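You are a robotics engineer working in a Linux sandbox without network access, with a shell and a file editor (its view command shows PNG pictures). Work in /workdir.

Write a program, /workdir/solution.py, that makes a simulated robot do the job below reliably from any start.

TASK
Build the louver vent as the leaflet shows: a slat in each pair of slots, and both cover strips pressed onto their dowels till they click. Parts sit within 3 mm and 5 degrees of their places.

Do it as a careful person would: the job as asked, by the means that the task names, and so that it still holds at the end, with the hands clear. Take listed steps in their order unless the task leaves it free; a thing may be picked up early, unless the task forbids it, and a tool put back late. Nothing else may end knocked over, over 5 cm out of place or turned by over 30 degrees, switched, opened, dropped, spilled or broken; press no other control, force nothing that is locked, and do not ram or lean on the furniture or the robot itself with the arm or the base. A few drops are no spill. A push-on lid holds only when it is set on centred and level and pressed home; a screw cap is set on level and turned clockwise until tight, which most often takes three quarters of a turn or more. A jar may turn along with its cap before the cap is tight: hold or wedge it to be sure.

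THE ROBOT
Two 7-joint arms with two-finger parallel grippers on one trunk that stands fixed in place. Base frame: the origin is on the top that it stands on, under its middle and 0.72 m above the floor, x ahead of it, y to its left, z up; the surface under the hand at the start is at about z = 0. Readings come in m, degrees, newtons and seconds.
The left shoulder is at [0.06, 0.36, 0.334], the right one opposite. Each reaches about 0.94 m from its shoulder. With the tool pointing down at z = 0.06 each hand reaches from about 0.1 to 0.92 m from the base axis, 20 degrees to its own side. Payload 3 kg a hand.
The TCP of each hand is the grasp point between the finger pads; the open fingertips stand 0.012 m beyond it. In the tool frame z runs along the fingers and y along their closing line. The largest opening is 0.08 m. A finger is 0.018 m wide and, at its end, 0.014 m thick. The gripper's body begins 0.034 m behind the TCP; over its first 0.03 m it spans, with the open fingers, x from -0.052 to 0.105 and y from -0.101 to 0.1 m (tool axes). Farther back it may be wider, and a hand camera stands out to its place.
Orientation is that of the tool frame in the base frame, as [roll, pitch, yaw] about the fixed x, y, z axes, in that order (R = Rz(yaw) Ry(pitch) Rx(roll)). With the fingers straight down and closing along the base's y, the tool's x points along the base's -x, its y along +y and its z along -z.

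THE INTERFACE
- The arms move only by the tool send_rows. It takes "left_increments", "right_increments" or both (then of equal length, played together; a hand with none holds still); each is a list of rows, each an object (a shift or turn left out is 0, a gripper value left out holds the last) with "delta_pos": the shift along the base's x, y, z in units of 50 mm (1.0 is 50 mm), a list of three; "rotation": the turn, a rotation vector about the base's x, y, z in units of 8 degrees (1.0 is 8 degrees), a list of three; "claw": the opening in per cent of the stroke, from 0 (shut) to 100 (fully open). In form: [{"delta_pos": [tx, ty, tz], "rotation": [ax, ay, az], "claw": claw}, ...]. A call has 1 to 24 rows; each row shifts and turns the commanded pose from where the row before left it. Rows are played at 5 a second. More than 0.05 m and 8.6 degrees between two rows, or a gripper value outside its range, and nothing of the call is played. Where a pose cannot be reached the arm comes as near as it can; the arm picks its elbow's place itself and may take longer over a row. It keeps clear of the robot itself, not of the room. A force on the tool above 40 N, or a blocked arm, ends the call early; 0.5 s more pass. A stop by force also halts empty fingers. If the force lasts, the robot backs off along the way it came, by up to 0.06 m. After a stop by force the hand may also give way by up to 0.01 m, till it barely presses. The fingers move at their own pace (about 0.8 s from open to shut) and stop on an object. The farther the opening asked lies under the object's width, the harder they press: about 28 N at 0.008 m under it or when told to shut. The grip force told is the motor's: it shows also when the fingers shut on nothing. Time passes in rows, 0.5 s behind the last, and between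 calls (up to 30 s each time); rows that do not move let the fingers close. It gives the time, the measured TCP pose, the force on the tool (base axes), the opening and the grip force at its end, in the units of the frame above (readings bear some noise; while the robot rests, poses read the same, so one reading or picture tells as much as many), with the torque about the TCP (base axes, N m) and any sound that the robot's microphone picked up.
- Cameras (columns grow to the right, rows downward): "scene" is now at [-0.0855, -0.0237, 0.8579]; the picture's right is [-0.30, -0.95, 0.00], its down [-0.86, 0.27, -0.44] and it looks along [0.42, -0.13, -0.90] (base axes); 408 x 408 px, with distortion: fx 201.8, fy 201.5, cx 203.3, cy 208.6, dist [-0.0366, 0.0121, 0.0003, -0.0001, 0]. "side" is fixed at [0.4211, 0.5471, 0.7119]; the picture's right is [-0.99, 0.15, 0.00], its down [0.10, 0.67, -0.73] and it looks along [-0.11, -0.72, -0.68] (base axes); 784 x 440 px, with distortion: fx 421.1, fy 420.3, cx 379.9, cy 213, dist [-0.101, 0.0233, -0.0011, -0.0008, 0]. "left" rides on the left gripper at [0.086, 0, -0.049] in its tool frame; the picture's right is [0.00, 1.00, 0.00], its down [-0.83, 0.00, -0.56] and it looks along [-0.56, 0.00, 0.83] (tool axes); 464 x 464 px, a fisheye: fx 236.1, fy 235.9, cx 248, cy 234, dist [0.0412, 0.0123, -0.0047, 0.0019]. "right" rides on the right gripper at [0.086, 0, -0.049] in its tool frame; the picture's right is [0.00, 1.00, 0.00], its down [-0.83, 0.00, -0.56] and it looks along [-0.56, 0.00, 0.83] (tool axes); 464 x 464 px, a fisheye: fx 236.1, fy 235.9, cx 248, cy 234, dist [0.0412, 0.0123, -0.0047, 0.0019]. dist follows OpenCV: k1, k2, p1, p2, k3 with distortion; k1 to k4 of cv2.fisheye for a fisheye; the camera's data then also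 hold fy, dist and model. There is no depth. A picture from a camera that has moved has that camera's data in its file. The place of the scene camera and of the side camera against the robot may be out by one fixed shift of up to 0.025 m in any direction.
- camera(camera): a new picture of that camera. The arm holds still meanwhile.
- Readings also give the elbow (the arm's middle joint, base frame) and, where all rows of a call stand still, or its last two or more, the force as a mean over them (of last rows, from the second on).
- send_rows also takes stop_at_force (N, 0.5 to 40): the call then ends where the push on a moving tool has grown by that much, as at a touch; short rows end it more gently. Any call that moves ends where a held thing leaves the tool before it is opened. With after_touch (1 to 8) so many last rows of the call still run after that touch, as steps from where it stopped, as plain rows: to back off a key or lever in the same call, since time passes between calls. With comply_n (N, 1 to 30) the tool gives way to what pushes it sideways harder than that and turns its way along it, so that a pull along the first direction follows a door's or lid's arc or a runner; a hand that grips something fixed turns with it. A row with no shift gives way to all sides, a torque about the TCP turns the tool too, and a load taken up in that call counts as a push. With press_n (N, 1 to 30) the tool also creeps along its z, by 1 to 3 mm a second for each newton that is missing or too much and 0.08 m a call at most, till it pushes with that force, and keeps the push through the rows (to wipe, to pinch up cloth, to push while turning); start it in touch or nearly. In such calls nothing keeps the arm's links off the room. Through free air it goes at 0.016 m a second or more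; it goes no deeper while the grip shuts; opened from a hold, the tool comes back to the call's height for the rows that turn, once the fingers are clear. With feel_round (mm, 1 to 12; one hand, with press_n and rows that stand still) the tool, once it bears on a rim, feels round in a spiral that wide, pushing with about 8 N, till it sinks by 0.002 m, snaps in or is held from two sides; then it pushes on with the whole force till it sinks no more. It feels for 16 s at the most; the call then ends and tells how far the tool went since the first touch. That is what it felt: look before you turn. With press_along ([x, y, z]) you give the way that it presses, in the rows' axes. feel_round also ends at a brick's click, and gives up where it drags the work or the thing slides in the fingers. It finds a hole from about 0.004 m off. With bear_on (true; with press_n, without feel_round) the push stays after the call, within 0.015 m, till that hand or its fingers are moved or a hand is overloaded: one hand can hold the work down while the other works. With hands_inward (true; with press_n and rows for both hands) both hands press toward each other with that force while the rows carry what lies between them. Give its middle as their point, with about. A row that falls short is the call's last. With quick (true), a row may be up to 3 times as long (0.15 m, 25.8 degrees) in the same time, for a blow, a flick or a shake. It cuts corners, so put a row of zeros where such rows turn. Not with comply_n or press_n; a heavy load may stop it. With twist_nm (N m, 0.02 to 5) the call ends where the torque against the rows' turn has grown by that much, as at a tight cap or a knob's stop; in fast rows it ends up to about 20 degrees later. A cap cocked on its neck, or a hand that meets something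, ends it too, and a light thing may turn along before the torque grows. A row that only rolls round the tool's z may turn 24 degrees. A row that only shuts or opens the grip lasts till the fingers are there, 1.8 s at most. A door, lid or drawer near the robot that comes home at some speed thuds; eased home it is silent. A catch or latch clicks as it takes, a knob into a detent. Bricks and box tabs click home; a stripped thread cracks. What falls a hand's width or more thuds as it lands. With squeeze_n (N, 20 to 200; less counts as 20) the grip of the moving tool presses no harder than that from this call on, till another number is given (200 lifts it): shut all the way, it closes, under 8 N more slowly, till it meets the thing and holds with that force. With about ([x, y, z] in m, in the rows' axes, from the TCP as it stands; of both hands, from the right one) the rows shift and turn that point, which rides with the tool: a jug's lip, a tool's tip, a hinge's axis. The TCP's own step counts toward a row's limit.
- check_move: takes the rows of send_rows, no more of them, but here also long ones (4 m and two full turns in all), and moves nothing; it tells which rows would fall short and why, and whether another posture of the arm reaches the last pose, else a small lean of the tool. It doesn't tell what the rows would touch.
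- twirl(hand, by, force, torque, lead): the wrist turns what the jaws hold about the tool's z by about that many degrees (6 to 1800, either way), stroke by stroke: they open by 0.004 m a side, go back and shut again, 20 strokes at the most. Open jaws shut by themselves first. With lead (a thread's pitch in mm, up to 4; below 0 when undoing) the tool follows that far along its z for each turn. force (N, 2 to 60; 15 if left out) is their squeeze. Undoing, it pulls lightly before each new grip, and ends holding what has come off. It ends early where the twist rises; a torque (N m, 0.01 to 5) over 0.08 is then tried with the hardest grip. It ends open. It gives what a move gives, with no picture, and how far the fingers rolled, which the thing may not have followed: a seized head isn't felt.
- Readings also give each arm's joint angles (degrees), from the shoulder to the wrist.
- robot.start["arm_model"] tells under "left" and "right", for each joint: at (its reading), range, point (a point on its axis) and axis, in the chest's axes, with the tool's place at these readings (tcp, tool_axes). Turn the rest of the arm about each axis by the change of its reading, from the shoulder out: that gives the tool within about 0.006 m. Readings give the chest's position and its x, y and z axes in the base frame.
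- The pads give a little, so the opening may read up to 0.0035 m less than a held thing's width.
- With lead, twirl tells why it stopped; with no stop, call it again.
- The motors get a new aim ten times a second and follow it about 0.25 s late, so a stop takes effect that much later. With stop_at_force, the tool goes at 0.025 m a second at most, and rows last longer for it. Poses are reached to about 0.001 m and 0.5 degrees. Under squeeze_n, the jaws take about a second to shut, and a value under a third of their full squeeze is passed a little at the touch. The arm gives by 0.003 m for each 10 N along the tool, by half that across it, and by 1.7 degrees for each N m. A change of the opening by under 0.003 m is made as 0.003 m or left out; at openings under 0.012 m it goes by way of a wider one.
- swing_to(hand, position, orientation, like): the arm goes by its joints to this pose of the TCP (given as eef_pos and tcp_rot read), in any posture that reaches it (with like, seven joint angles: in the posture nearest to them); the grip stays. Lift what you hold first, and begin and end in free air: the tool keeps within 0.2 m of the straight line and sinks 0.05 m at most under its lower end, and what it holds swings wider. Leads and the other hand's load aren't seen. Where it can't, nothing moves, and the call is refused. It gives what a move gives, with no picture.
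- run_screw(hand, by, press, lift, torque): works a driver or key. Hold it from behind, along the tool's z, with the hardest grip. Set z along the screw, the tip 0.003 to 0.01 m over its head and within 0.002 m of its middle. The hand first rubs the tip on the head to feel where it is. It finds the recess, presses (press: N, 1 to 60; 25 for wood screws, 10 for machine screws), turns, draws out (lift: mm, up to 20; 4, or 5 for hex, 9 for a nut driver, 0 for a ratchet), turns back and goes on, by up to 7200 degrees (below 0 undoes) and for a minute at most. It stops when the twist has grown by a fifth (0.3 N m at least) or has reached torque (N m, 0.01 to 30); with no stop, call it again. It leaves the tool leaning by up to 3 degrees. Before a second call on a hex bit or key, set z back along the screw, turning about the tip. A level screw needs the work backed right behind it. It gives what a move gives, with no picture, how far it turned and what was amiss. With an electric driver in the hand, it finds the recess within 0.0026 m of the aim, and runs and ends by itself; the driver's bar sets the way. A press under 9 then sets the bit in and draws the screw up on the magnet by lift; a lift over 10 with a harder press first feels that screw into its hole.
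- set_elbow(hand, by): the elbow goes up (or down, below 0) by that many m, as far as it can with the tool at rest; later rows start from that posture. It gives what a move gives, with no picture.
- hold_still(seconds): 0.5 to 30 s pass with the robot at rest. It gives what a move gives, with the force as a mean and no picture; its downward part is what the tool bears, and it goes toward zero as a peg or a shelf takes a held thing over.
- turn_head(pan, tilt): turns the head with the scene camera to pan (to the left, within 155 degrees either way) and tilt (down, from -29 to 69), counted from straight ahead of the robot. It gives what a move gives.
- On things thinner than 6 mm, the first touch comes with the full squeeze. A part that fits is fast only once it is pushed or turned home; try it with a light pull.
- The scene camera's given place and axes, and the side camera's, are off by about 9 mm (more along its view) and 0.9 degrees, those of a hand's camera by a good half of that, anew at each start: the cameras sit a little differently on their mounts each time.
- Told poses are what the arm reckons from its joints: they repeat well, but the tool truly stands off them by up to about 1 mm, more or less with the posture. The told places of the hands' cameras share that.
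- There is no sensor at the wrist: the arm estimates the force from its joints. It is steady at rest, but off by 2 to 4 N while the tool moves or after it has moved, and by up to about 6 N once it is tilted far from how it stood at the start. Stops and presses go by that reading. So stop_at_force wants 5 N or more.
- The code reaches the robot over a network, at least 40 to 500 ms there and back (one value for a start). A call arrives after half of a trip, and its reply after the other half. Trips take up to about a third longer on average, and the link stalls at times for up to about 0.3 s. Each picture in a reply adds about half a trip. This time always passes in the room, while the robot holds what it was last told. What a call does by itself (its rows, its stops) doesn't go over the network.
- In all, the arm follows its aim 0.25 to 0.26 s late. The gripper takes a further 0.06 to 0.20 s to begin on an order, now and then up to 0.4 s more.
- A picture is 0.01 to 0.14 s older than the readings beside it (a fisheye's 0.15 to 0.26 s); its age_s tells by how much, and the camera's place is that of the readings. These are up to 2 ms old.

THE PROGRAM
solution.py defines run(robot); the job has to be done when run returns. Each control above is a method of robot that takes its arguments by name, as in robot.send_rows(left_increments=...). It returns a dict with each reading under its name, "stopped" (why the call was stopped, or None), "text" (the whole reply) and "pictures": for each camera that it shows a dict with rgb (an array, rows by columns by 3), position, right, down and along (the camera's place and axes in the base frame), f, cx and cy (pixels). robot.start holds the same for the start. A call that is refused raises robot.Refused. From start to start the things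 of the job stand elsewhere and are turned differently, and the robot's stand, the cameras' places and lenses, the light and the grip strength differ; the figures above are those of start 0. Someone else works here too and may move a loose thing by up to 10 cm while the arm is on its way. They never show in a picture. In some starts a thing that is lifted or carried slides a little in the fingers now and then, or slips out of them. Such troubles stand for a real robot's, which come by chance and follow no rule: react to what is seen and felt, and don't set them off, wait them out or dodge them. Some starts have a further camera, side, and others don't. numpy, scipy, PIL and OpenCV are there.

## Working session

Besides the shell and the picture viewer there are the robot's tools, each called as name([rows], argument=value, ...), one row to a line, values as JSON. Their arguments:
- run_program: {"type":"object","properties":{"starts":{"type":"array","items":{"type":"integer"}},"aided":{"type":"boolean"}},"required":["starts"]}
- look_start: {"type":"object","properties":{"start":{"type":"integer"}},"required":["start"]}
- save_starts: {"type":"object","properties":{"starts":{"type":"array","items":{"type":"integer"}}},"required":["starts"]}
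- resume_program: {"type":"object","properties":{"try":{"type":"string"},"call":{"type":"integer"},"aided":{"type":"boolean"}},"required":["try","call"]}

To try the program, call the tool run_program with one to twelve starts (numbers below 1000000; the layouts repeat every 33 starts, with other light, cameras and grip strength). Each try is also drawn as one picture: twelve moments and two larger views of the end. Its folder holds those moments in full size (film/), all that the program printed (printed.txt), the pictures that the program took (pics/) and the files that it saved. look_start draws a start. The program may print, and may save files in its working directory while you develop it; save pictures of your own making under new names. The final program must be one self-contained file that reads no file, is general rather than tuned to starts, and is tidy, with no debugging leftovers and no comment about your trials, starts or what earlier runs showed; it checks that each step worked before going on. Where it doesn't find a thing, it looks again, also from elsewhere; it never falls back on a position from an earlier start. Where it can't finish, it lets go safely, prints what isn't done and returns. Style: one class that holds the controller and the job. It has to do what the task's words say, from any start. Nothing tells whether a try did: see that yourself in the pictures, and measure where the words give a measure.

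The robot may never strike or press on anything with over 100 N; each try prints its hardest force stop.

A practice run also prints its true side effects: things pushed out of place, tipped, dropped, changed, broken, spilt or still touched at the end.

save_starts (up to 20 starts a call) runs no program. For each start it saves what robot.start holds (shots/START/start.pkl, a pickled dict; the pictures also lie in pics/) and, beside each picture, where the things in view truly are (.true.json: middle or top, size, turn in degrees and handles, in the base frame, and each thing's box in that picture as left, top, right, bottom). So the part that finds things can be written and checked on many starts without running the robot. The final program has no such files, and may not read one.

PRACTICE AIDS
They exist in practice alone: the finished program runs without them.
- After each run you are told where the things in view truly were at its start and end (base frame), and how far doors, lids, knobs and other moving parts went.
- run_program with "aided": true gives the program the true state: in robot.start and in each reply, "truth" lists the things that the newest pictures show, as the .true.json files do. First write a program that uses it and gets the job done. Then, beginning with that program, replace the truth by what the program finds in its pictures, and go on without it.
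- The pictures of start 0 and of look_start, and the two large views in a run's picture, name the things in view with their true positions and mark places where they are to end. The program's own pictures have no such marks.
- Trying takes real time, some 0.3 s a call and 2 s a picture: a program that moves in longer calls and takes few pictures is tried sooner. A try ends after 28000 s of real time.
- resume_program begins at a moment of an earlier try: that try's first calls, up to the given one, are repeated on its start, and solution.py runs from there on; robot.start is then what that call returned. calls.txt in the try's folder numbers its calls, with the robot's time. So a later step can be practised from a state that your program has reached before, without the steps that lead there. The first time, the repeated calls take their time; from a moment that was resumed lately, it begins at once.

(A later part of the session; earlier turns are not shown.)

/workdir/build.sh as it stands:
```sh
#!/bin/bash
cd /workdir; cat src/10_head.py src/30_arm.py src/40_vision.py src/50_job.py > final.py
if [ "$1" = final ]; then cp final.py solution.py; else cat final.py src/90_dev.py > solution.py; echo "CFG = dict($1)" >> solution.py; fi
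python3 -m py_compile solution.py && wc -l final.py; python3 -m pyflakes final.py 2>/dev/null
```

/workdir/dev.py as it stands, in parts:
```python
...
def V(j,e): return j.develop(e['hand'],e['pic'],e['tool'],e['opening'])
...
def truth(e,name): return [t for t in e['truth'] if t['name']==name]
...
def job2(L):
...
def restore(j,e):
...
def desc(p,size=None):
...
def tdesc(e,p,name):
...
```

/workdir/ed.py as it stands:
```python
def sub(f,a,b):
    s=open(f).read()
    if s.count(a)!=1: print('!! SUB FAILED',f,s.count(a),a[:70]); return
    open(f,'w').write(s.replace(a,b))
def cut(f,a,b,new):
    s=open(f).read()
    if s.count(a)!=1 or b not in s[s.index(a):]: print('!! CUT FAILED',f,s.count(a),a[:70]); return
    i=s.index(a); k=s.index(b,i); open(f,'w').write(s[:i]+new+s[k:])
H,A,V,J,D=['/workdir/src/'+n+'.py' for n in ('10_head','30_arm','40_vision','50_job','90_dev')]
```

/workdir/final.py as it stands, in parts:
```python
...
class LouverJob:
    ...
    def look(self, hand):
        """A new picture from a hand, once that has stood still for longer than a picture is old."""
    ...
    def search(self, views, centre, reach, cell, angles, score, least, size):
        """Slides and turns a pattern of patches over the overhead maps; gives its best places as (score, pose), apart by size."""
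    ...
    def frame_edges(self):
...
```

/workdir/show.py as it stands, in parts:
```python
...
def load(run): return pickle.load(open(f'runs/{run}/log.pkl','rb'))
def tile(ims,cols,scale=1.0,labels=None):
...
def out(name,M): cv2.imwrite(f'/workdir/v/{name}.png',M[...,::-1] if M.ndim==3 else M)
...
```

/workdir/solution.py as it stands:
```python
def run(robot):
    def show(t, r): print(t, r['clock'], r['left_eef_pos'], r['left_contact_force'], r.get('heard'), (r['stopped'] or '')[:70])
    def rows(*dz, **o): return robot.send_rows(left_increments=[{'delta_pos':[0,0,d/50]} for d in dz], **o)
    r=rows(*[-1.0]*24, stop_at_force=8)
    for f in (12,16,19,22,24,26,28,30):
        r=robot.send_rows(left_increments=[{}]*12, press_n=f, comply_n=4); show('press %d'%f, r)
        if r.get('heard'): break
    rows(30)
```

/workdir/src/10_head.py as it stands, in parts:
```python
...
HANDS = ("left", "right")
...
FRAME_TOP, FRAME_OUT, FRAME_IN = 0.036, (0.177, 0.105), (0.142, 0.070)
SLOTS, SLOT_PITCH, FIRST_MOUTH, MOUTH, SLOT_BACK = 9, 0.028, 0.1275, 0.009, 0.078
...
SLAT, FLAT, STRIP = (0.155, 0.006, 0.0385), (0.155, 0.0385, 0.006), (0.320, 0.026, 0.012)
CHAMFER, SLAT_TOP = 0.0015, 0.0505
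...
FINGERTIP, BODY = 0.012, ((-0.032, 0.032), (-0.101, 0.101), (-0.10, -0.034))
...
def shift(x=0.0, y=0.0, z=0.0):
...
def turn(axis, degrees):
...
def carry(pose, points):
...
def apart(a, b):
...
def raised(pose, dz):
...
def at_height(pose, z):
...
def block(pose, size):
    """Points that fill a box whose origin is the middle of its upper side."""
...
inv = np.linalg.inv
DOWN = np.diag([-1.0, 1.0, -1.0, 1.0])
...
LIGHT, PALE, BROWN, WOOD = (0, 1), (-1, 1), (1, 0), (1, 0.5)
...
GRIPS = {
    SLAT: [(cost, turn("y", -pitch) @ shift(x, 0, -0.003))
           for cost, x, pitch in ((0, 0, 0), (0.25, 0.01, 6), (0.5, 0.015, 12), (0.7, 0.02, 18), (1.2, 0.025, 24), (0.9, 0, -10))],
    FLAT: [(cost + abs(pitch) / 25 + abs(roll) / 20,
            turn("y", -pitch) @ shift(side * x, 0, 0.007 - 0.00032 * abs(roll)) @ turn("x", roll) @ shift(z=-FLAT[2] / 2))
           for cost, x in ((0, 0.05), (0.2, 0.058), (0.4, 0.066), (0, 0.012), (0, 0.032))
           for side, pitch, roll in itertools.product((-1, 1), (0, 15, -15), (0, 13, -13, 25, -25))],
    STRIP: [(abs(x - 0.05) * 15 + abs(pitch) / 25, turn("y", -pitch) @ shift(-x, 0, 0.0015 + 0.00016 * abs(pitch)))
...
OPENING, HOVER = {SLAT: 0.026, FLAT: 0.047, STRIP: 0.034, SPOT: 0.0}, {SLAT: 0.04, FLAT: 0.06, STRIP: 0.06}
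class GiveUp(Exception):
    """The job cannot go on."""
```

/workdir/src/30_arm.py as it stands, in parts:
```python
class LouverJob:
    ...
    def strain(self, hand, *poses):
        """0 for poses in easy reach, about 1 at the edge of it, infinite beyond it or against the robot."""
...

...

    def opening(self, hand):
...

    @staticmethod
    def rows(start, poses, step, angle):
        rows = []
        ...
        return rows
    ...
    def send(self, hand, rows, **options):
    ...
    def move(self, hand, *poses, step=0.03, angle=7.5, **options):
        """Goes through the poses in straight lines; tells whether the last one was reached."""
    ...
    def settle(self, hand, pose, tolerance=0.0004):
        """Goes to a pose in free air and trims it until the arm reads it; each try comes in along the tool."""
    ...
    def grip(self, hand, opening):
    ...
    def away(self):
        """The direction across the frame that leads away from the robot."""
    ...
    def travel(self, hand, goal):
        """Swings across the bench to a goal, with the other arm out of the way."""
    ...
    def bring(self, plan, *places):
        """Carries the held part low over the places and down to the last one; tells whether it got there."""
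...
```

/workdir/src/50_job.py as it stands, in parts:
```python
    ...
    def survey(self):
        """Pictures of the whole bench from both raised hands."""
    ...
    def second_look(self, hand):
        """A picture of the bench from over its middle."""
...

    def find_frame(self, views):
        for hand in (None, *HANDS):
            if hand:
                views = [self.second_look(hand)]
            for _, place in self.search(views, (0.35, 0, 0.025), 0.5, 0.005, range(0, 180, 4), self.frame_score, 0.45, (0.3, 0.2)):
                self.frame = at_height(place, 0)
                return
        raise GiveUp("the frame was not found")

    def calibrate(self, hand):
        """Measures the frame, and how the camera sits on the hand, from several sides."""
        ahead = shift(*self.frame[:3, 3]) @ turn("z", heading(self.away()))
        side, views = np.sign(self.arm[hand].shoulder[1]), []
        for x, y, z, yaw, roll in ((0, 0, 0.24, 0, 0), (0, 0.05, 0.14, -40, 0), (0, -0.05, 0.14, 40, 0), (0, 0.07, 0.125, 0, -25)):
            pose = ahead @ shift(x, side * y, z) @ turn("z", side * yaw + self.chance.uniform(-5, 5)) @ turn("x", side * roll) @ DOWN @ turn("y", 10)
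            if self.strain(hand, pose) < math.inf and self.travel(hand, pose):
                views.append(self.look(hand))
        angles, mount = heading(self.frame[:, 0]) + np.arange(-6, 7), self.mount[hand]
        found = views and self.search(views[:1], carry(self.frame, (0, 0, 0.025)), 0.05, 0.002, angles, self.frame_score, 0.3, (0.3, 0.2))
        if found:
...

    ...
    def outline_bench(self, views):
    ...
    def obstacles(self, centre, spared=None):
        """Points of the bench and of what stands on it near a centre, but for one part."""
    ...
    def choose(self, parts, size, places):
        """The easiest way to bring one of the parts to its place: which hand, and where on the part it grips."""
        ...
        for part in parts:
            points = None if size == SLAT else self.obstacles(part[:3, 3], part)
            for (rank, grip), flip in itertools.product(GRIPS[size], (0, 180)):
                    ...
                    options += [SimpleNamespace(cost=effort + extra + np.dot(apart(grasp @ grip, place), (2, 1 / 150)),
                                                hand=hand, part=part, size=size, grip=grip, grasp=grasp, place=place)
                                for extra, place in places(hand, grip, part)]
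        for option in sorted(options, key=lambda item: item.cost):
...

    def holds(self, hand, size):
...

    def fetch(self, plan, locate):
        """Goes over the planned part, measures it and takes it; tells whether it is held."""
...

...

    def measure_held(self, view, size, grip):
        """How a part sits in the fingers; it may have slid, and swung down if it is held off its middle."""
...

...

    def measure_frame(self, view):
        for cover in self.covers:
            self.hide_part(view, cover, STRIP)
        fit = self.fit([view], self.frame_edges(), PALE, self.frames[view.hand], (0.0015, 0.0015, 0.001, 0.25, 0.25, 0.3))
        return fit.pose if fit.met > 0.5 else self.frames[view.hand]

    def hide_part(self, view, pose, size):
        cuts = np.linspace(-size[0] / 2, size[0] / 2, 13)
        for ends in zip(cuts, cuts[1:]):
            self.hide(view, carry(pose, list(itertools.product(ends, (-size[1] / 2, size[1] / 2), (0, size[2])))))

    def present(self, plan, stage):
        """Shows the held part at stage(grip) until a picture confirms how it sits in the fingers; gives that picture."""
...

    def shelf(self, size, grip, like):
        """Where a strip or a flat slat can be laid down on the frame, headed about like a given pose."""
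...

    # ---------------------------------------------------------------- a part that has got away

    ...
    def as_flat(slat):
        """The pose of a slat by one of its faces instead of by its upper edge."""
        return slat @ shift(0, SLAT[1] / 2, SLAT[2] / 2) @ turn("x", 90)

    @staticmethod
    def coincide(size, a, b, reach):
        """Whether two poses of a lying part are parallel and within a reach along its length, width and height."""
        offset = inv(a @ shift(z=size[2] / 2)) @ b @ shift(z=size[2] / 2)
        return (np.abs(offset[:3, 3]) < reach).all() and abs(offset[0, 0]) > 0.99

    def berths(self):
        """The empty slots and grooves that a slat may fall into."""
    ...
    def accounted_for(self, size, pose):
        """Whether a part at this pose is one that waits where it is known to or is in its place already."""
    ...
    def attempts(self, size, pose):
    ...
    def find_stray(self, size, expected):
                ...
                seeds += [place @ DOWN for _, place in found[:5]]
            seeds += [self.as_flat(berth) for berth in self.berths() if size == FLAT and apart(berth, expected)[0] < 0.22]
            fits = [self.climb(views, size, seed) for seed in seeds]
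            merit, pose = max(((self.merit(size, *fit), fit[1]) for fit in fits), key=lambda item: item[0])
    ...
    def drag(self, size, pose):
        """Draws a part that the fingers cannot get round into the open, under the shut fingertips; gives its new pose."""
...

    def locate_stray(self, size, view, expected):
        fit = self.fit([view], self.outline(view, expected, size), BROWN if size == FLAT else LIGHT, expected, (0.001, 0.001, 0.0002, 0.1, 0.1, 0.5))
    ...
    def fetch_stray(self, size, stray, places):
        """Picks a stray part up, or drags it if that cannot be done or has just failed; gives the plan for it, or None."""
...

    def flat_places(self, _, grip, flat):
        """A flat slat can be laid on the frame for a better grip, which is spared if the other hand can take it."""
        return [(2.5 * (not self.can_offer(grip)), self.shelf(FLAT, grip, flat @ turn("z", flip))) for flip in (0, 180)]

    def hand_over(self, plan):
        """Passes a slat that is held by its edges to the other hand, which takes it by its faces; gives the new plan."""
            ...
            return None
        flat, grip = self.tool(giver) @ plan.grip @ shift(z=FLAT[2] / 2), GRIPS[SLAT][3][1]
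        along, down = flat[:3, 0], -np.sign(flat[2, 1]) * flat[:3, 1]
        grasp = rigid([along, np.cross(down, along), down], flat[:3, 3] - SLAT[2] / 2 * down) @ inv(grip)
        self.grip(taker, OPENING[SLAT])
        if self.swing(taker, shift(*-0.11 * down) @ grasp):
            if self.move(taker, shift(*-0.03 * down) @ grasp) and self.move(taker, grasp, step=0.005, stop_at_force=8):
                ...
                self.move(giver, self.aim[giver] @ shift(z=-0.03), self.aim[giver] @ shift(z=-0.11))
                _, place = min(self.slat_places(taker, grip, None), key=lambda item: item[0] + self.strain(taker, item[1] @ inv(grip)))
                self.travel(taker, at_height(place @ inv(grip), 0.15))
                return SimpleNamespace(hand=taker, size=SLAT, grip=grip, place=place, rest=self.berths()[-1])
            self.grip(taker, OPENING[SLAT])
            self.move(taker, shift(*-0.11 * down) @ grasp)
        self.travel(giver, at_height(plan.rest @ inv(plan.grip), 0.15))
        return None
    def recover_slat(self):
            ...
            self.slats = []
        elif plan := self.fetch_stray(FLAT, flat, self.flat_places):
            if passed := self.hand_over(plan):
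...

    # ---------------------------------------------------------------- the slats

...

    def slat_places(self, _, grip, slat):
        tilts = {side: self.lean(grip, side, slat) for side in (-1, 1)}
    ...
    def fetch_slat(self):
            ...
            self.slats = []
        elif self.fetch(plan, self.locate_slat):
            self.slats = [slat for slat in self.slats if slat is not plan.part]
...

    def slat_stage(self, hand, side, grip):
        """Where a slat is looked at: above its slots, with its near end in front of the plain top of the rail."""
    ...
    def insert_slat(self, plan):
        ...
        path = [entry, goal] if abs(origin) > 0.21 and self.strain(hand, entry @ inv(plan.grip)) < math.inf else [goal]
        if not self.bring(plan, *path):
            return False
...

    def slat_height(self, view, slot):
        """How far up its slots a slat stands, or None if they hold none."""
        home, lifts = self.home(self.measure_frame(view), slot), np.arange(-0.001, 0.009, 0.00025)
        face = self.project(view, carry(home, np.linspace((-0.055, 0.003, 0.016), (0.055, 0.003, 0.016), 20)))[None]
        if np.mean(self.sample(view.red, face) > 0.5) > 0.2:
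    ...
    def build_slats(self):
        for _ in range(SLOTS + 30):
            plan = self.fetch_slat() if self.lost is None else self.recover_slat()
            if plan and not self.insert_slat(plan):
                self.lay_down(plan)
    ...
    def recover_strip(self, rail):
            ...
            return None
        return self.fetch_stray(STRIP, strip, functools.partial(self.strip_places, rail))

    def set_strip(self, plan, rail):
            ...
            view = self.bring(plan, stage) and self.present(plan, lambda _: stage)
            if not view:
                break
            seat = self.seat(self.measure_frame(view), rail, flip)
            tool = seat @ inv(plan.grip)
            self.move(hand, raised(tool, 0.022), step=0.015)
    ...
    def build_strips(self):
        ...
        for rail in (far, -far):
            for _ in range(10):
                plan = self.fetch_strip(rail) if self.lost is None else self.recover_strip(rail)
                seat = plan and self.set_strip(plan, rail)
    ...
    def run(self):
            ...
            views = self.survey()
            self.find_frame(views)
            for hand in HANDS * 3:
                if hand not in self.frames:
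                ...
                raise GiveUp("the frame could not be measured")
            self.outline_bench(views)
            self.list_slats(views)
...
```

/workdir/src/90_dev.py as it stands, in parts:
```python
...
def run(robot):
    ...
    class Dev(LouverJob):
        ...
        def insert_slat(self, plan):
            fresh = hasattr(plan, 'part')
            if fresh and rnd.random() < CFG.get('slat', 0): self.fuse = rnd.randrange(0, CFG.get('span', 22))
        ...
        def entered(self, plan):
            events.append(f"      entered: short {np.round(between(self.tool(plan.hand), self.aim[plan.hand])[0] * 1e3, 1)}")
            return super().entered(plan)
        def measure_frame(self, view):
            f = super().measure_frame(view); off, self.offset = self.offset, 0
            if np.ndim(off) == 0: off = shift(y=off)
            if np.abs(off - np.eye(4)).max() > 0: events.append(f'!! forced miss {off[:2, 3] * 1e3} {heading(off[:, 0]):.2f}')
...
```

```bash
cd /workdir && cat > fm.py <<'E'
from dev import *
for d in sorted(glob.glob('runs/*_start*')):
    run=os.path.basename(d)
    if run<sys.argv[1] or not os.path.exists(d+'/log.pkl'): continue
    L=load(run); o={}
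    for i,e in enumerate(L):
        for E,p0,p1,met in e.get('fits',[]):
            if len(E)>300 and e['tag']!='calibrate': o.setdefault(e['tag'][:8],[]).append(round(met,2))
    print(run,{k:sorted(v)[:4] for k,v in o.items()})
E
python3 fm.py 016 | sed 's/np.float64//g; s/[()]//g'
```

```text
016_start1 {'inspect': [0.83, 0.84, 0.85, 0.85], 'slat_is_': [0.66, 0.94, 0.94, 0.95]}
016_start13 {'inspect': [0.83, 0.85, 0.86, 0.86], 'slat_is_': [0.63, 0.93, 0.93, 0.93]}
016_start16 {'inspect': [0.79, 0.85, 0.85, 0.85], 'slat_is_': [0.65, 0.93, 0.93, 0.94]}
016_start28 {'inspect': [0.83, 0.85, 0.86, 0.86], 'slat_is_': [0.63, 0.63, 0.75, 0.87]}
016_start3 {'inspect': [0.84, 0.84, 0.84, 0.84], 'slat_is_': [0.7, 0.94, 0.95, 0.95]}
016_start7 {'inspect': [0.77, 0.82, 0.85, 0.86], 'slat_is_': [0.66, 0.75, 0.78, 0.9]}
017_start1 {'present': [0.95, 0.97, 0.97], 'slat_is_': [0.96, 0.97]}
017_start3 {}
018_start10 {'present': [0.95, 0.96, 0.97, 0.98], 'slat_is_': [0.91, 0.93, 0.93, 0.95]}
018_start13 {'present': [0.67, 0.77, 0.8, 0.83], 'slat_is_': [0.64, 0.86, 0.89, 0.91]}
018_start23 {'present': [0.88, 0.88, 0.9, 0.9], 'slat_is_': [0.62, 0.83, 0.89, 0.9]}
018_start9 {'present': [0.66, 0.75, 0.79, 0.81], 'slat_is_': [0.63, 0.77, 0.82, 0.84]}
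019_start10 {'present': [0.43, 0.44, 0.45, 0.46]}
019_start30 {'present': [0.6, 0.61, 0.62, 0.62]}
019_start9 {'present': [0.58, 0.59, 0.59, 0.59]}
020_start1 {'present': [0.9, 0.97, 0.99], 'slat_is_': [0.95, 0.97]}
020_start3 {}
021_start1 {'present': [0.8, 0.81, 0.82, 0.85], 'slat_is_': [0.91, 0.95, 0.96, 0.97]}
021_start3 {'present': [0.85, 0.88, 0.96, 0.97], 'slat_is_': [0.9, 0.91, 0.96, 0.97]}
022_start1 {'present': [0.04, 0.05, 0.07, 0.07], 'slat_is_': [0.93, 0.96, 0.97, 0.98]}
022_start10 {'present': [0.9], 'slat_is_': [0.89]}
023_start10 {'present': [0.84, 0.96]}
023_start28 {'present': [0.95]}
023_start30 {'present': [0.92, 0.94]}
023_start9 {'present': [0.92, 0.97]}
```

```bash
cd /workdir && cat > moved.py <<'E'
from dev import *
for d in sorted(glob.glob('runs/*_start*')):
    run=os.path.basename(d)
    if run<sys.argv[1] or not os.path.exists(d+'/log.pkl'): continue
    L=load(run)
    if not L or 'start' not in L[0]: continue
    T0=L[0]['start'].get('truth') or []; seen=set()
    for i,e in enumerate(L):
        if e.get('opening',1)<0.02 : continue
        for t in e['truth'] or []:
            same=[u for u in T0 if u['name']==t['name']]
            if not same: continue
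            u=min(same,key=lambda u:np.linalg.norm(np.subtract(u['centre'],t['centre'])))
            dd=np.linalg.norm(np.subtract(u['centre'],t['centre']))
            if dd>0.008 and abs(u['centre'][2]-t['centre'][2])<0.002 and t['name']!='slat stand':
                k=(t['name'],tuple(np.round(t['centre'],2)))
                if k not in seen: seen.add(k); print(run,i,e['tag'],t['name'],u['centre'],'->',t['centre'],t['yaw'])
E
python3 moved.py 012 | head -30; python3 ev.py 023_start10 @40-62 | cut -c1-200
```

```text
43.4 grip<fetch<fetch_strip l [339.9,359.9,500.2] [179.9,-20,-179.9] F=[-2.4,-0.6,-0.2] o=0.0344 q=[0,-35,0,125,0,110,0] 
45.9 swing<park<travel r [339.8,-360.5,499.9] [179.9,-19.7,-179.9] F=[-0.2,1.4,0.5] o=0.0801 q=[0,-36,0,125,0,110,0] 
48.6 swing<travel<fetch l [245.8,-43.9,125.1] [-180,-10.2,94.1] F=[0.8,0,0.3] o=0.0344 q=[64,8,2,141,-6,40,-15] 
49.9 move<travel<fetch l [218.8,-43.9,75.1] [-180,-10.2,94.1] F=[-0.3,-1.2,0.7] o=0.0344 q=[66,15,3,143,-7,32,-11] 
50.8 look#10 fetch left
!! locate_strip x
52.3 move<withdraw<park l [246,-43.7,124.9] [-179.9,-10.1,94.1] F=[-0.4,-1.2,0.4] o=0.0344 q=[63,8,3,141,-6,40,-15] 
55.0 swing<park<survey l [339.4,360.3,499.9] [-179.9,-20,179.8] F=[-0.8,0.2,-1.1] o=0.0344 q=[0,-35,0,125,0,110,0] 
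55.9 look#11 survey left
56.9 look#12 survey right
59.1 grip<fetch<fetch_strip l [339.7,360,499.7] [-180,-20.1,179.8] F=[-0.8,0.2,-1] o=0.0344 q=[0,-35,0,125,0,110,0] 
61.7 swing<travel<fetch l [247.8,25.3,124.4] [179.9,-10.1,94.1] F=[0.3,-0.7,0.2] o=0.0344 q=[59,0,3,153,-7,36,-18] Traceback (most recent call last):
  File "/workdir/moved.py", line 9, in <module>
    if e.get('opening',1)<0.02 : continue
       ^^^^^^^^^^^^^^^^^^^^^^^
TypeError: '<' not supported between instances of 'NoneType' and 'float'
```

```bash
cd /workdir && sed -i "s/if e.get('opening',1)<0.02 : continue/if (e.get('opening') or 1)<0.02 : continue/" moved.py && python3 moved.py 012 | head -30; cat > t5.py <<'E'
from dev import *
L=load('023_start10'); j=job2(L); e=L[10]; restore(j,e)
print([desc(s,STRIP) for s in j.strips],[desc(s,STRIP) for s in L[13]['world']['strips']],[ (t['centre'],t['yaw']) for t in truth(e,'cover strip')], len(e['fits']))
vs=[V(j,x) for x in L[:2]]
print([(round(s,2),desc(p@DOWN,STRIP)) for s,p in j.search(vs,(0.3,0,STRIP[2]),0.7,0.004,range(0,180,2),j.strip_score,0.5,(0.3,0.024))])
out('a',tile([L[0]['pic']['rgb'],L[1]['pic']['rgb'],e['pic']['rgb']],3,0.9))
E
python3 t5.py
```

```text
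012_start28 50 slook louver slat [0.182, 0.071, 0.031] -> [0.336, 0.013, 0.032] -44.0
012_start28 50 slook louver slat [0.571, -0.313, 0.031] -> [0.475, -0.125, 0.032] -44.0
012_start28 54 shover louver slat [0.571, -0.313, 0.031] -> [0.474, -0.127, 0.032] -44.0
012_start7 54 sset louver slat [0.465, -0.218, 0.031] -> [0.446, 0.06, 0.032] -89.0
016_start1 48 fetch_strip leaflet [0.692, 0.199, 0.133] -> [0.732, 0.201, 0.133] -84.0
018_start13 59 look_round cover strip [0.102, 0.014, 0.006] -> [0.062, -0.12, 0.006] 169.0
019_start30 22 look_round cover strip [0.119, -0.099, 0.006] -> [0.204, -0.157, 0.006] 78.0
019_start30 30 look_round cover strip [0.119, -0.099, 0.006] -> [0.208, -0.157, 0.006] 78.0
019_start9 23 look_round cover strip [0.113, -0.142, 0.006] -> [0.125, -0.143, 0.006] 102.0
019_start9 51 look_round cover strip [0.113, -0.142, 0.006] -> [0.126, -0.142, 0.006] 100.0
020_start1 20 look_round louver slat [0.32, -0.186, 0.031] -> [0.443, 0.003, 0.032] -91.0
021_start3 77 look_round louver slat [0.372, 0.433, 0.031] -> [0.359, 0.432, 0.031] -111.0
021_start3 77 look_round louver slat [0.36, 0.395, 0.031] -> [0.343, 0.397, 0.031] -110.0
022_start1 30 look_round louver slat [0.32, -0.186, 0.031] -> [0.446, 0.06, 0.032] -89.0
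022_start1 74 look_round louver slat [0.32, -0.186, 0.031] -> [0.368, 0.067, 0.032] 88.0
022_start10 21 look_round louver slat [0.489, -0.471, 0.031] -> [0.445, -0.472, 0.031] -115.0
022_start10 31 look_round louver slat [0.505, -0.435, 0.031] -> [0.404, -0.261, 0.032] -85.0
023_start10 10 fetch cover strip [0.223, -0.091, 0.006] -> [0.186, -0.025, 0.006] -86.0
['[112.6,-138.0,6.0] yaw-78.0 pitch0.0 roll0.0', '[222.3,-93.6,6.0] yaw-86.0 pitch0.0 roll0.0'] ['[112.6,-138.0,6.0] yaw-78.0 pitch0.0 roll0.0', '[185.4,-24.1,6.0] yaw-86.0 pitch0.0 roll0.0'] [([0.112, -0.136, 0.006], -77.0), ([0.186, -0.025, 0.006], -86.0)] 0
[(0.93, '[112.6,-138.0,6.0] yaw-78.0 pitch0.0 roll0.0'), (0.92, '[222.3,-93.6,6.0] yaw-86.0 pitch0.0 roll0.0')]
```

```bash
cd /workdir && cat strays.py; cat > t5.py <<'E'
from dev import *
for d in sorted(glob.glob('runs/02[012]_start*')):
    run=os.path.basename(d); L=load(run); j=job2(L); last=None
    for i,e in enumerate(L):
        if 'stray' in e:
            size,c,p=e['stray']
            if p is None: print(run,i,'none'); continue
            s=desc(inv(j.frame)@p,size)
            if last is None or apart(last,p)[0]>0.006: print(run,i,s,'| true',tdesc(e,p[:3,3],'louver slat' if size==FLAT else 'cover strip'))
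            last=p
E
python3 t5.py
```

```text
# re-run the stray search offline on logged look_round views
from dev import *
def episodes(run):
    L=load(run); j=job2(L)
    for i,e in enumerate(L):
        if 'stray' in e:
            k=i
            while L[k-1]['tag']=='look_round' and 'stray' not in L[k-1]: k-=1
            restore(j,e); yield j,L,i,[V(j,x) for x in L[k:i+1]]
def stray_truth(L,i,size,p):
    name='louver slat' if size==FLAT else 'cover strip'
    T=[t for e in L[max(i-3,0):i+1] for t in e['truth'] or [] if t['name']==name] if L[i]['truth'] else []
    if not T: return 'no truth'
    t=min(T[::-1],key=lambda t:np.linalg.norm(np.array(t['centre'])-p))
    return f"{np.round(np.array(t['centre'])*1e3).astype(int).tolist()} yaw{t['yaw']} tilt{t['tilt']} z{np.round(np.array(t['foot_top_z'])*1e3).astype(int).tolist()}"
if __name__=='__main__':
    for run in sys.argv[2:]:
        for n,(j,L,i,vs) in enumerate(episodes(run)):
            if n>=int(sys.argv[1]): break
            size,centre,p0=L[i]['stray']; j.look_round=lambda c:vs; centre=centre if centre.ndim==2 else shift(*centre)@DOWN
            res=[]; cl=j.climb
            j.climb=lambda *a:(res.append(cl(*a)),res[-1])[1]
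            t=time.time(); p=j.find_stray(size,centre); del j.climb
            print(run,i,len(vs),'%.1fs'%(time.time()-t),'ran:',p0 is not None and desc(p0,size))
            res.sort(key=lambda r:-j.merit(size,*r)); shown=[]
            for s,q in res:
                if len(shown)<2 and all(apart(q,o)[0]>0.01 for o in shown):
                    shown.append(q); print('   %.2f %.2f'%(s,j.merit(size,s,q)),size==FLAT and j.berth_of(q),desc(q,size),'|',stray_truth(L,i,size,q[:3,3]))
            if p is not None:
                plan=j.choose([p],size,j.flat_places if size==FLAT else functools.partial(j.strip_places,1))
                print('   plan',plan and (plan.hand,round(plan.cost,2),six(plan.grip)))
020_start1 23 [67.6,-3.3,30.2] yaw-75.7 pitch12.9 roll-37.4 | true [443, 3, 32] yaw-91.0 tilt50 z[-1, 65]
020_start3 14 [252.7,-2.2,10.0] yaw89.9 pitch-0.2 roll-26.4 | true [443, -183, 10] yaw-90.0 tilt64 z[-1, 22]
021_start1 23 [56.0,-0.5,17.7] yaw-89.6 pitch0.4 roll-43.4 | true [445, 14, 20] yaw-90.0 tilt45 z[4, 36]
021_start1 36 [-143.0,-0.3,39.0] yaw-89.5 pitch0.0 roll0.0 | true [445, 213, 39] yaw-124.0 tilt90 z[36, 42]
021_start1 42 [61.4,8.7,13.0] yaw88.8 pitch3.8 roll30.7 | true [445, 15, 20] yaw-90.0 tilt45 z[4, 36]
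021_start1 47 [-140.8,0.7,39.0] yaw-82.5 pitch0.0 roll0.0 | true [446, 211, 39] yaw99.0 tilt90 z[36, 42]
021_start1 53 [0.2,-87.0,45.4] yaw0.1 pitch0.5 roll0.0 | true [358, 69, 45] yaw-180.0 tilt90 z[42, 48]
021_start1 65 [279.2,-124.6,29.3] yaw89.4 pitch-0.5 roll-2.3 | true [320, -210, 27] yaw-91.0 tilt90 z[24, 30]
021_start3 14 [253.8,-1.3,10.3] yaw89.8 pitch-0.3 roll-26.6 | true [444, -182, 10] yaw-90.0 tilt64 z[-1, 21]
021_start3 18 [238.4,-12.7,3.0] yaw-89.8 pitch0.0 roll-0.0 | true [432, -169, 3] yaw101.0 tilt90 z[0, 6]
021_start3 22 [240.5,-44.6,3.0] yaw-89.6 pitch0.0 roll-0.0 | true [400, -171, 3] yaw-113.0 tilt90 z[0, 6]
021_start3 26 [242.6,-83.1,3.0] yaw89.6 pitch0.0 roll-0.0 | true [363, -173, 3] yaw-115.0 tilt90 z[0, 6]
021_start3 40 [183.1,3.0,23.8] yaw84.5 pitch7.3 roll60.3 | true [445, -41, 20] yaw-90.0 tilt45 z[4, 36]
021_start3 45 [73.8,-2.0,39.0] yaw82.8 pitch0.0 roll-0.0 | true [442, -3, 39] yaw78.0 tilt90 z[36, 42]
021_start3 59 [128.5,1.6,39.0] yaw85.0 pitch-0.0 roll0.0 | true [446, -57, 39] yaw-111.0 tilt90 z[36, 42]
021_start3 65 [-0.4,-87.5,39.0] yaw0.1 pitch0.0 roll0.0 | true [356, 72, 39] yaw-178.0 tilt90 z[36, 42]
021_start3 75 [-368.8,-51.4,29.2] yaw72.2 pitch-0.1 roll45.1 | true [393, 441, 26] yaw-108.0 tilt46 z[11, 42]
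021_start3 80 [-370.8,-62.9,24.9] yaw69.5 pitch0.1 roll42.9 | true [381, 441, 26] yaw-110.0 tilt46 z[11, 42]
022_start1 33 [10.1,1.9,31.7] yaw76.5 pitch12.6 roll41.9 | true [446, 60, 32] yaw-89.0 tilt50 z[-1, 65]
022_start1 38 [-8.8,-34.5,37.7] yaw-2.8 pitch25.8 roll6.4 | true [410, 77, 36] yaw83.0 tilt92 z[0, 73]
022_start1 43 [-10.5,-47.8,36.1] yaw-5.1 pitch24.3 roll4.1 | true [397, 80, 36] yaw82.0 tilt91 z[0, 71]
022_start1 54 [376.4,-124.2,32.9] yaw89.6 pitch-0.5 roll-88.6 | true [320, -306, 31] yaw-91.0 tilt180 z[12, 51]
022_start1 65 [378.4,-126.6,44.0] yaw89.7 pitch0.5 roll-82.4 | true [319, -306, 43] yaw-90.0 tilt180 z[24, 63]
022_start1 68 [373.4,-130.1,29.4] yaw88.0 pitch0.0 roll5.0 | true [316, -304, 27] yaw-91.0 tilt90 z[24, 30]
022_start1 77 none
022_start10 17 [308.4,109.3,31.7] yaw64.5 pitch1.1 roll87.0 | true [505, -435, 31] yaw-115.0 tilt0 z[12, 51]
022_start10 24 [302.3,110.6,26.8] yaw67.5 pitch-6.0 roll83.0 | true [505, -435, 31] yaw-115.0 tilt0 z[12, 51]
022_start10 34 [131.0,8.8,33.4] yaw74.6 pitch15.4 roll34.7 | true [404, -261, 32] yaw-85.0 tilt56 z[-1, 66]
022_start10 39 none
```

```bash
cd /workdir && python3 - <<'E'
from ed import *
sub(H,"(0, 15, -15), (0, 13, -13, 25, -25))]","(0, 15, -15), (0, 10, -10, 18, -18))]")
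# ---- choose / fetch / take
sub(J,"points = None if size == SLAT else self.obstacles(part[:3, 3], part)","points = None if parts is self.slats else self.obstacles(part[:3, 3], part)")
cut(J,"    def fetch(self, plan, locate):","    def measure_held",'''    def fetch(self, plan, locate=None):
        """Goes over the planned part, measures it if a way to do so is given, and takes it; tells whether it is held."""
        hand, planned = plan.hand, plan.grasp
        self.grip(hand, OPENING[plan.size])
        if self.travel(hand, shift(*-HOVER[plan.size] * plan.part[:3, 2]) @ planned):
            part = locate(self.look(hand), planned @ plan.grip) if locate else planned @ plan.grip
            if part is None:
                return False
            plan.grasp = part @ inv(plan.grip)
            if self.take(plan):
                return True
        self.barred.append((hand, planned))
        return False

    def take(self, plan):
        """Comes down on a part, shuts the fingers and lifts it; lets go again if it is not held."""
        hand, size, grasp, back = plan.hand, plan.size, plan.grasp, -plan.part[:3, 2]
        if not self.move(hand, shift(*HOVER[size] * back) @ grasp, shift(*0.025 * back) @ grasp, step=0.02):
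            return False
        self.settle(hand, shift(*0.021 * back) @ grasp, 0.001)
        self.move(hand, shift(*-0.021 * back) @ self.aim[hand], step=0.005, stop_at_force=10)
        if apart(self.tool(hand), grasp)[0] < 0.0055:
            self.grip(hand, 0)
            if self.holds(hand, size) and self.move(hand, shift(*self.way_out(plan)) @ self.aim[hand], step=0.005, stop_at_force=10):
                return True
            self.grip(hand, OPENING[size])
        self.move(hand, shift(*0.03 * back) @ self.aim[hand], step=0.015)
        return False

    def way_out(self, plan):
        """The first move with a part: straight up, or along the slots if it dips into one."""
        x, y, z = np.abs(carry(inv(self.frame), block(plan.part, plan.size))).T
        dips = (x < FRAME_IN[0]) & (np.abs(y - FRAME_IN[1] - 0.004) < 0.006) & (z < FRAME_TOP - 0.003)
        return 0.035 * (self.frame[:3, 0] + self.frame[:3, 2]) if dips.any() else (0, 0, 0.02)

''')
cut(J,"    def measure_frame(self, view):","    def hide_part",'''    def measure_frame(self, view):
        """The frame's pose in a close view; if it is not there, what was known of its place is dropped."""
        known = self.frames[view.hand]
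        for cover in self.covers:
            self.hide_part(view, cover, STRIP)
        fit = self.fit([view], self.frame_edges(), PALE, known, (0.0015, 0.0015, 0.001, 0.25, 0.25, 0.3))
        if fit.met < 0.15:
            self.frames = {}
            return None
        return fit.pose if fit.met > 0.4 else known

''')
cut(J,"    def shelf(self, size, grip, like):","    # ---------------------------------------------------------------- a part that has got away",'''    def shelves(self, size, grip):
        """Where a held part can be put down on the frame: a strip along its middle, a slat on the near rail."""
        place = shift(*-0.0875 * (size != STRIP) * self.away()) @ raised(self.frame, FRAME_TOP + size[2])
        roll = math.degrees(math.atan2(-grip[1, 2], grip[1, 1]))
        return [place @ turn("z", flip) @ DOWN @ turn("x", roll) for flip in (0, 180)]

    def lay_down(self, plan):
        """Puts a part that is still held down to be taken anew, and notes where to look for it."""
        hand, tool = plan.hand, inv(plan.grip)
        if self.opening(hand) > 0.003:
            places = [plan.groove] if hasattr(plan, "groove") else self.shelves(plan.size, plan.grip)
            rest = min(places, key=lambda place: self.strain(hand, place @ tool) + apart(place @ tool, self.aim[hand])[1] / 150)
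            if self.bring(plan, raised(rest, 0.035)):
                self.settle(hand, self.aim[hand])
        if self.opening(hand) > 0.003:
            self.move(hand, at_height(self.aim[hand], FINGERTIP), step=0.004, stop_at_force=7)
            self.grip(hand, OPENING[plan.size])
        self.lost = self.tool(hand) @ plan.grip

''')
sub(J,'''        return slat @ shift(0, SLAT[1] / 2, SLAT[2] / 2) @ turn("x", 90)
''','''        return slat @ shift(0, SLAT[1] / 2, SLAT[2] / 2) @ turn("x", 90)

    @staticmethod
    def as_upright(flat):
        """The pose of a leaning or standing slat by its upper edge instead of by one of its faces."""
        return flat @ shift(z=FLAT[2] / 2) @ turn("x", math.copysign(90, flat[2, 1])) @ shift(z=-SLAT[2] / 2)
''')
sub(J,'''            seeds += [self.as_flat(berth) for berth in self.berths() if size == FLAT and apart(berth, expected)[0] < 0.22]
''','''            for z in (SLAT[2], SLAT_TOP, FRAME_TOP + SLAT[2]) if size == FLAT else ():
                found = self.search(views[:1], (*centre[:2], z), 0.12, 0.0015, range(0, 180, 3), self.slat_score, 0.42, (0.13, 0.012))
                standing = [self.as_flat(place @ DOWN) for _, place in found]
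                seeds += [pose for pose in standing if not self.accounted_for(FLAT, pose)][:2]
            seeds += [self.as_flat(berth) for berth in self.berths() if size == FLAT and apart(berth, expected)[0] < 0.22]
''')
cut(J,"    def locate_stray(self","    @staticmethod\n    def can_offer",'''    def fetch_stray(self, size, stray, plan):
        """Picks a stray part up by a plan, or drags it if there is none or that has just failed; tells whether it is held."""
        feasible = plan and self.attempts(size, stray) % 2 == 0
        self.tried.append(stray)
        if feasible and self.fetch(plan):
            self.tried = []
            return True
        self.lost = stray if feasible else self.drag(size, stray)
        return False

    def by_faces(self, flat):
        """A plan to take a steep slat by its faces, which may right it somewhat, or None."""
        slat = self.as_upright(flat)
        tilt = math.degrees(math.asin(slat[2, 1]))
        for most in (0, 15, 28) if abs(tilt) < 52 else ():
            righted = slat @ shift(z=0.008) @ turn("x", np.clip(tilt, -most, most)) @ shift(z=-0.008)
            if plan := self.choose([righted], SLAT, self.slat_places):
                return plan
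        return None

''')
sub(J,'''    def flat_places(self, _, grip, flat):''','''    def flat_places(self, grip, _):''')
sub(J,"self.shelf(FLAT, grip, flat @ turn(\"z\", flip))) for flip in (0, 180)]","shelf) for shelf in self.shelves(FLAT, grip)]")
sub(J,"for extra, place in places(hand, grip, part)]","for extra, place in places(grip, part)]")
sub(J,"def slat_places(self, _, grip, slat):","def slat_places(self, grip, slat=None):")
sub(J,"self.slat_places(taker, grip, None)","self.slat_places(grip)")
sub(J,", place=place, rest=self.berths()[-1])",", place=place)")
sub(J,"at_height(plan.rest @ inv(plan.grip), 0.15)","at_height(plan.place @ inv(plan.grip), 0.15)")
cut(J,"        flat, grip = self.tool(giver) @ plan.grip @ shift","        self.grip(taker, OPENING[SLAT])\n        if self.swing",'''        slat, grip = self.as_upright(self.tool(giver) @ plan.grip), GRIPS[SLAT][3][1]
        down, grasp = slat[:3, 2], slat @ inv(grip)
''')
cut(J,"        elif plan := self.fetch_stray(FLAT, flat, self.flat_places):","    # ---------------------------------------------------------------- the slats",'''        elif self.fetch_stray(FLAT, flat, plan := self.by_faces(flat) or self.choose([flat], FLAT, self.flat_places)):
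            if passed := plan if plan.size == SLAT else self.hand_over(plan):
                return passed
            self.lay_down(plan)
        return None

''')
cut(J,"        elif self.fetch(plan, self.locate_slat):","    def slat_stage",'''        else:
            held = self.fetch(plan, self.locate_slat)
            self.slats, plan.groove = [slat for slat in self.slats if slat is not plan.part], plan.grasp @ plan.grip
            if held:
                return plan
            self.lost = self.as_flat(plan.groove) if self.slats else None
        return None

''')
cut(J,"        if not self.bring(plan, *path):","    def slat_height",'''        planned, view = plan.grip, self.bring(plan, *path) and self.present(plan, stage)
        if not view or abs(self.end_shift(planned, plan.grip)[2]) > 0.005 or (frame := self.measure_frame(view)) is None:
            return False
        mouth = self.mouth(frame, self.lean(plan.grip, side), side)
        self.settle(hand, mouth @ shift(z=-0.012) @ inv(plan.grip))
        inward, above = mouth[:3, 2], self.aim[hand]
        entered = self.holds(hand, SLAT) and self.move(hand, shift(*0.014 * inward) @ above, step=0.004) and self.entered(plan)
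        if entered:
            self.grip(hand, 0.012)
            self.send(hand, [{}])
        self.move(hand, shift(*-0.01 * inward) @ above, step=0.01)
        return entered

    @staticmethod
    def end_shift(before, after):
        """How far a held slat's near end has moved from one grip to another, along the slat's axes."""
        end = np.array([SLAT[0] / 2, 0, 0])
        return carry(inv(before) @ after, end) - end

    def entered(self, plan):
        """Whether both ends went in: a slat with one end on a rail stops the hand or turns in the fingers."""
        view = self.look(plan.hand)
        fit = self.measure_held(view, SLAT, plan.grip)
        turned = fit.met > 0.35 and np.linalg.norm(self.end_shift(plan.grip, inv(view.tool) @ fit.pose)) > 0.0026
        return not turned and apart(self.tool(plan.hand), self.aim[plan.hand])[0] < 0.0033

''')
sub(J,'''        home, lifts = self.home(self.measure_frame(view), slot), np.arange(-0.001, 0.009, 0.00025)
''','''        if (frame := self.measure_frame(view)) is None:
            return None
        home, lifts = self.home(frame, slot), np.arange(-0.001, 0.009, 0.00025)
''')
sub(J,'''        for _ in range(SLOTS + 30):
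''','''        for _ in range(SLOTS + 30):
            self.know_frame()
''')
sub(J,'''        return self.fetch_stray(STRIP, strip, functools.partial(self.strip_places, rail))
''','''        plan = self.choose([strip], STRIP, functools.partial(self.strip_places, rail))
        return plan if self.fetch_stray(STRIP, strip, plan) else None
''')
sub(J,'''            if not view:
                break
            seat = self.seat(self.measure_frame(view), rail, flip)
''','''            if not view or (frame := self.measure_frame(view)) is None:
                break
            seat = self.seat(frame, rail, flip)
''')
sub(J,'''            for _ in range(10):
                plan = self.fetch_strip''','''            for _ in range(12):
                self.know_frame()
                plan = self.fetch_strip''')
cut(J,"            self.find_frame(views)\n            for hand in HANDS * 3:","            self.outline_bench(views)",'''            self.know_frame(views)
''')
cut(J,"    def find_frame(self, views):","    def calibrate",'''    def find_frame(self, views):
        for hand in (None, *HANDS):
            if hand:
                views = [self.second_look(hand)]
            for _, place in self.search(views, (0.35, 0, 0.025), 0.5, 0.005, range(0, 180, 4), self.frame_score, 0.45, (0.3, 0.2)):
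                return at_height(place, 0)
        raise GiveUp("the frame was not found")

    def know_frame(self, views=None):
        """Finds the frame and measures it with each hand, unless its place is known."""
        if not self.frames:
            self.frame = self.find_frame(views or self.survey())
            for hand in HANDS * 3:
                if hand not in self.frames:
                    self.calibrate(hand)
        if not self.frames:
            raise GiveUp("the frame could not be measured")

''')
sub(D,"fresh = hasattr(plan, 'part')","fresh = hasattr(plan, 'groove')")
sub(D,"            if np.ndim(off) == 0","            if f is None: flag('frame lost'); return None\n            if np.ndim(off) == 0")
sub(D,"            return super().entered(plan)","            return super().entered(plan)\n        def end_shift(self, a, b):\n            d = super().end_shift(a, b); events.append(f'      end_shift {np.round(d * 1e3, 1)}'); return d")
E
grep -n "plan.rest\|self.shelf(" src/*.py; ./build.sh 'limit=900'
```

```text
1338 final.py
```

```bash
cd /workdir && python3 - <<'E'
from ed import *
cut(J,"            held = self.fetch(plan, self.locate_slat)","    def slat_stage",'''            held = self.fetch(plan, self.locate_slat)
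            plan.groove = plan.grasp @ plan.grip
            self.lost = self.as_flat(plan.groove) if self.slats and not held else None
            self.slats = [slat for slat in self.slats if slat is not plan.part]
            return plan if held else None
        return None

''')
sub(J,'''[plan.groove] if hasattr(plan, "groove") else self.shelves(plan.size, plan.grip)''','''self.shelves(plan.size, plan.grip) if plan.groove is None else [plan.groove]''')
sub(J,"grasp=grasp, place=place)","grasp=grasp, place=place, groove=None)")
sub(J,"grip=grip, place=place)","grip=grip, place=place, groove=None)")
sub(D,"hasattr(plan, 'groove')","plan.groove is not None")
cut(J,"    def way_out(self, plan):","    def measure_held",'''    def dips(self, size, pose):
        """Whether a part reaches down into a slot, so that it can only be drawn out along that."""
        x, y, z = np.abs(carry(inv(self.frame), block(pose, size))).T
        return ((x < FRAME_IN[0]) & (np.abs(y - FRAME_IN[1] - 0.006) < 0.004) & (z < FRAME_TOP - 0.003)).any()

''')
sub(J,'''            self.grip(hand, 0)
            if self.holds(hand, size) and self.move(hand, shift(*self.way_out(plan)) @ self.aim[hand], step=0.005, stop_at_force=10):
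''','''            self.grip(hand, 0)
            out = shift(*0.035 * (self.frame[:3, 0] + self.frame[:3, 2])) if self.dips(size, plan.part) else shift(z=0.02)
            if self.holds(hand, size) and self.move(hand, out @ self.aim[hand], step=0.005, stop_at_force=10):
''')
sub(J,"for most in (0, 15, 28) if abs(tilt) < 52 else ():","for most in () if abs(tilt) > 52 else (5,) if self.dips(FLAT, flat) else (0, 15, 28):")
E
./build.sh 'slat=0.7,miss=0.2,strip=0.5,smiss=1,limit=1300,seed=3'
```

```text
1338 final.py
```

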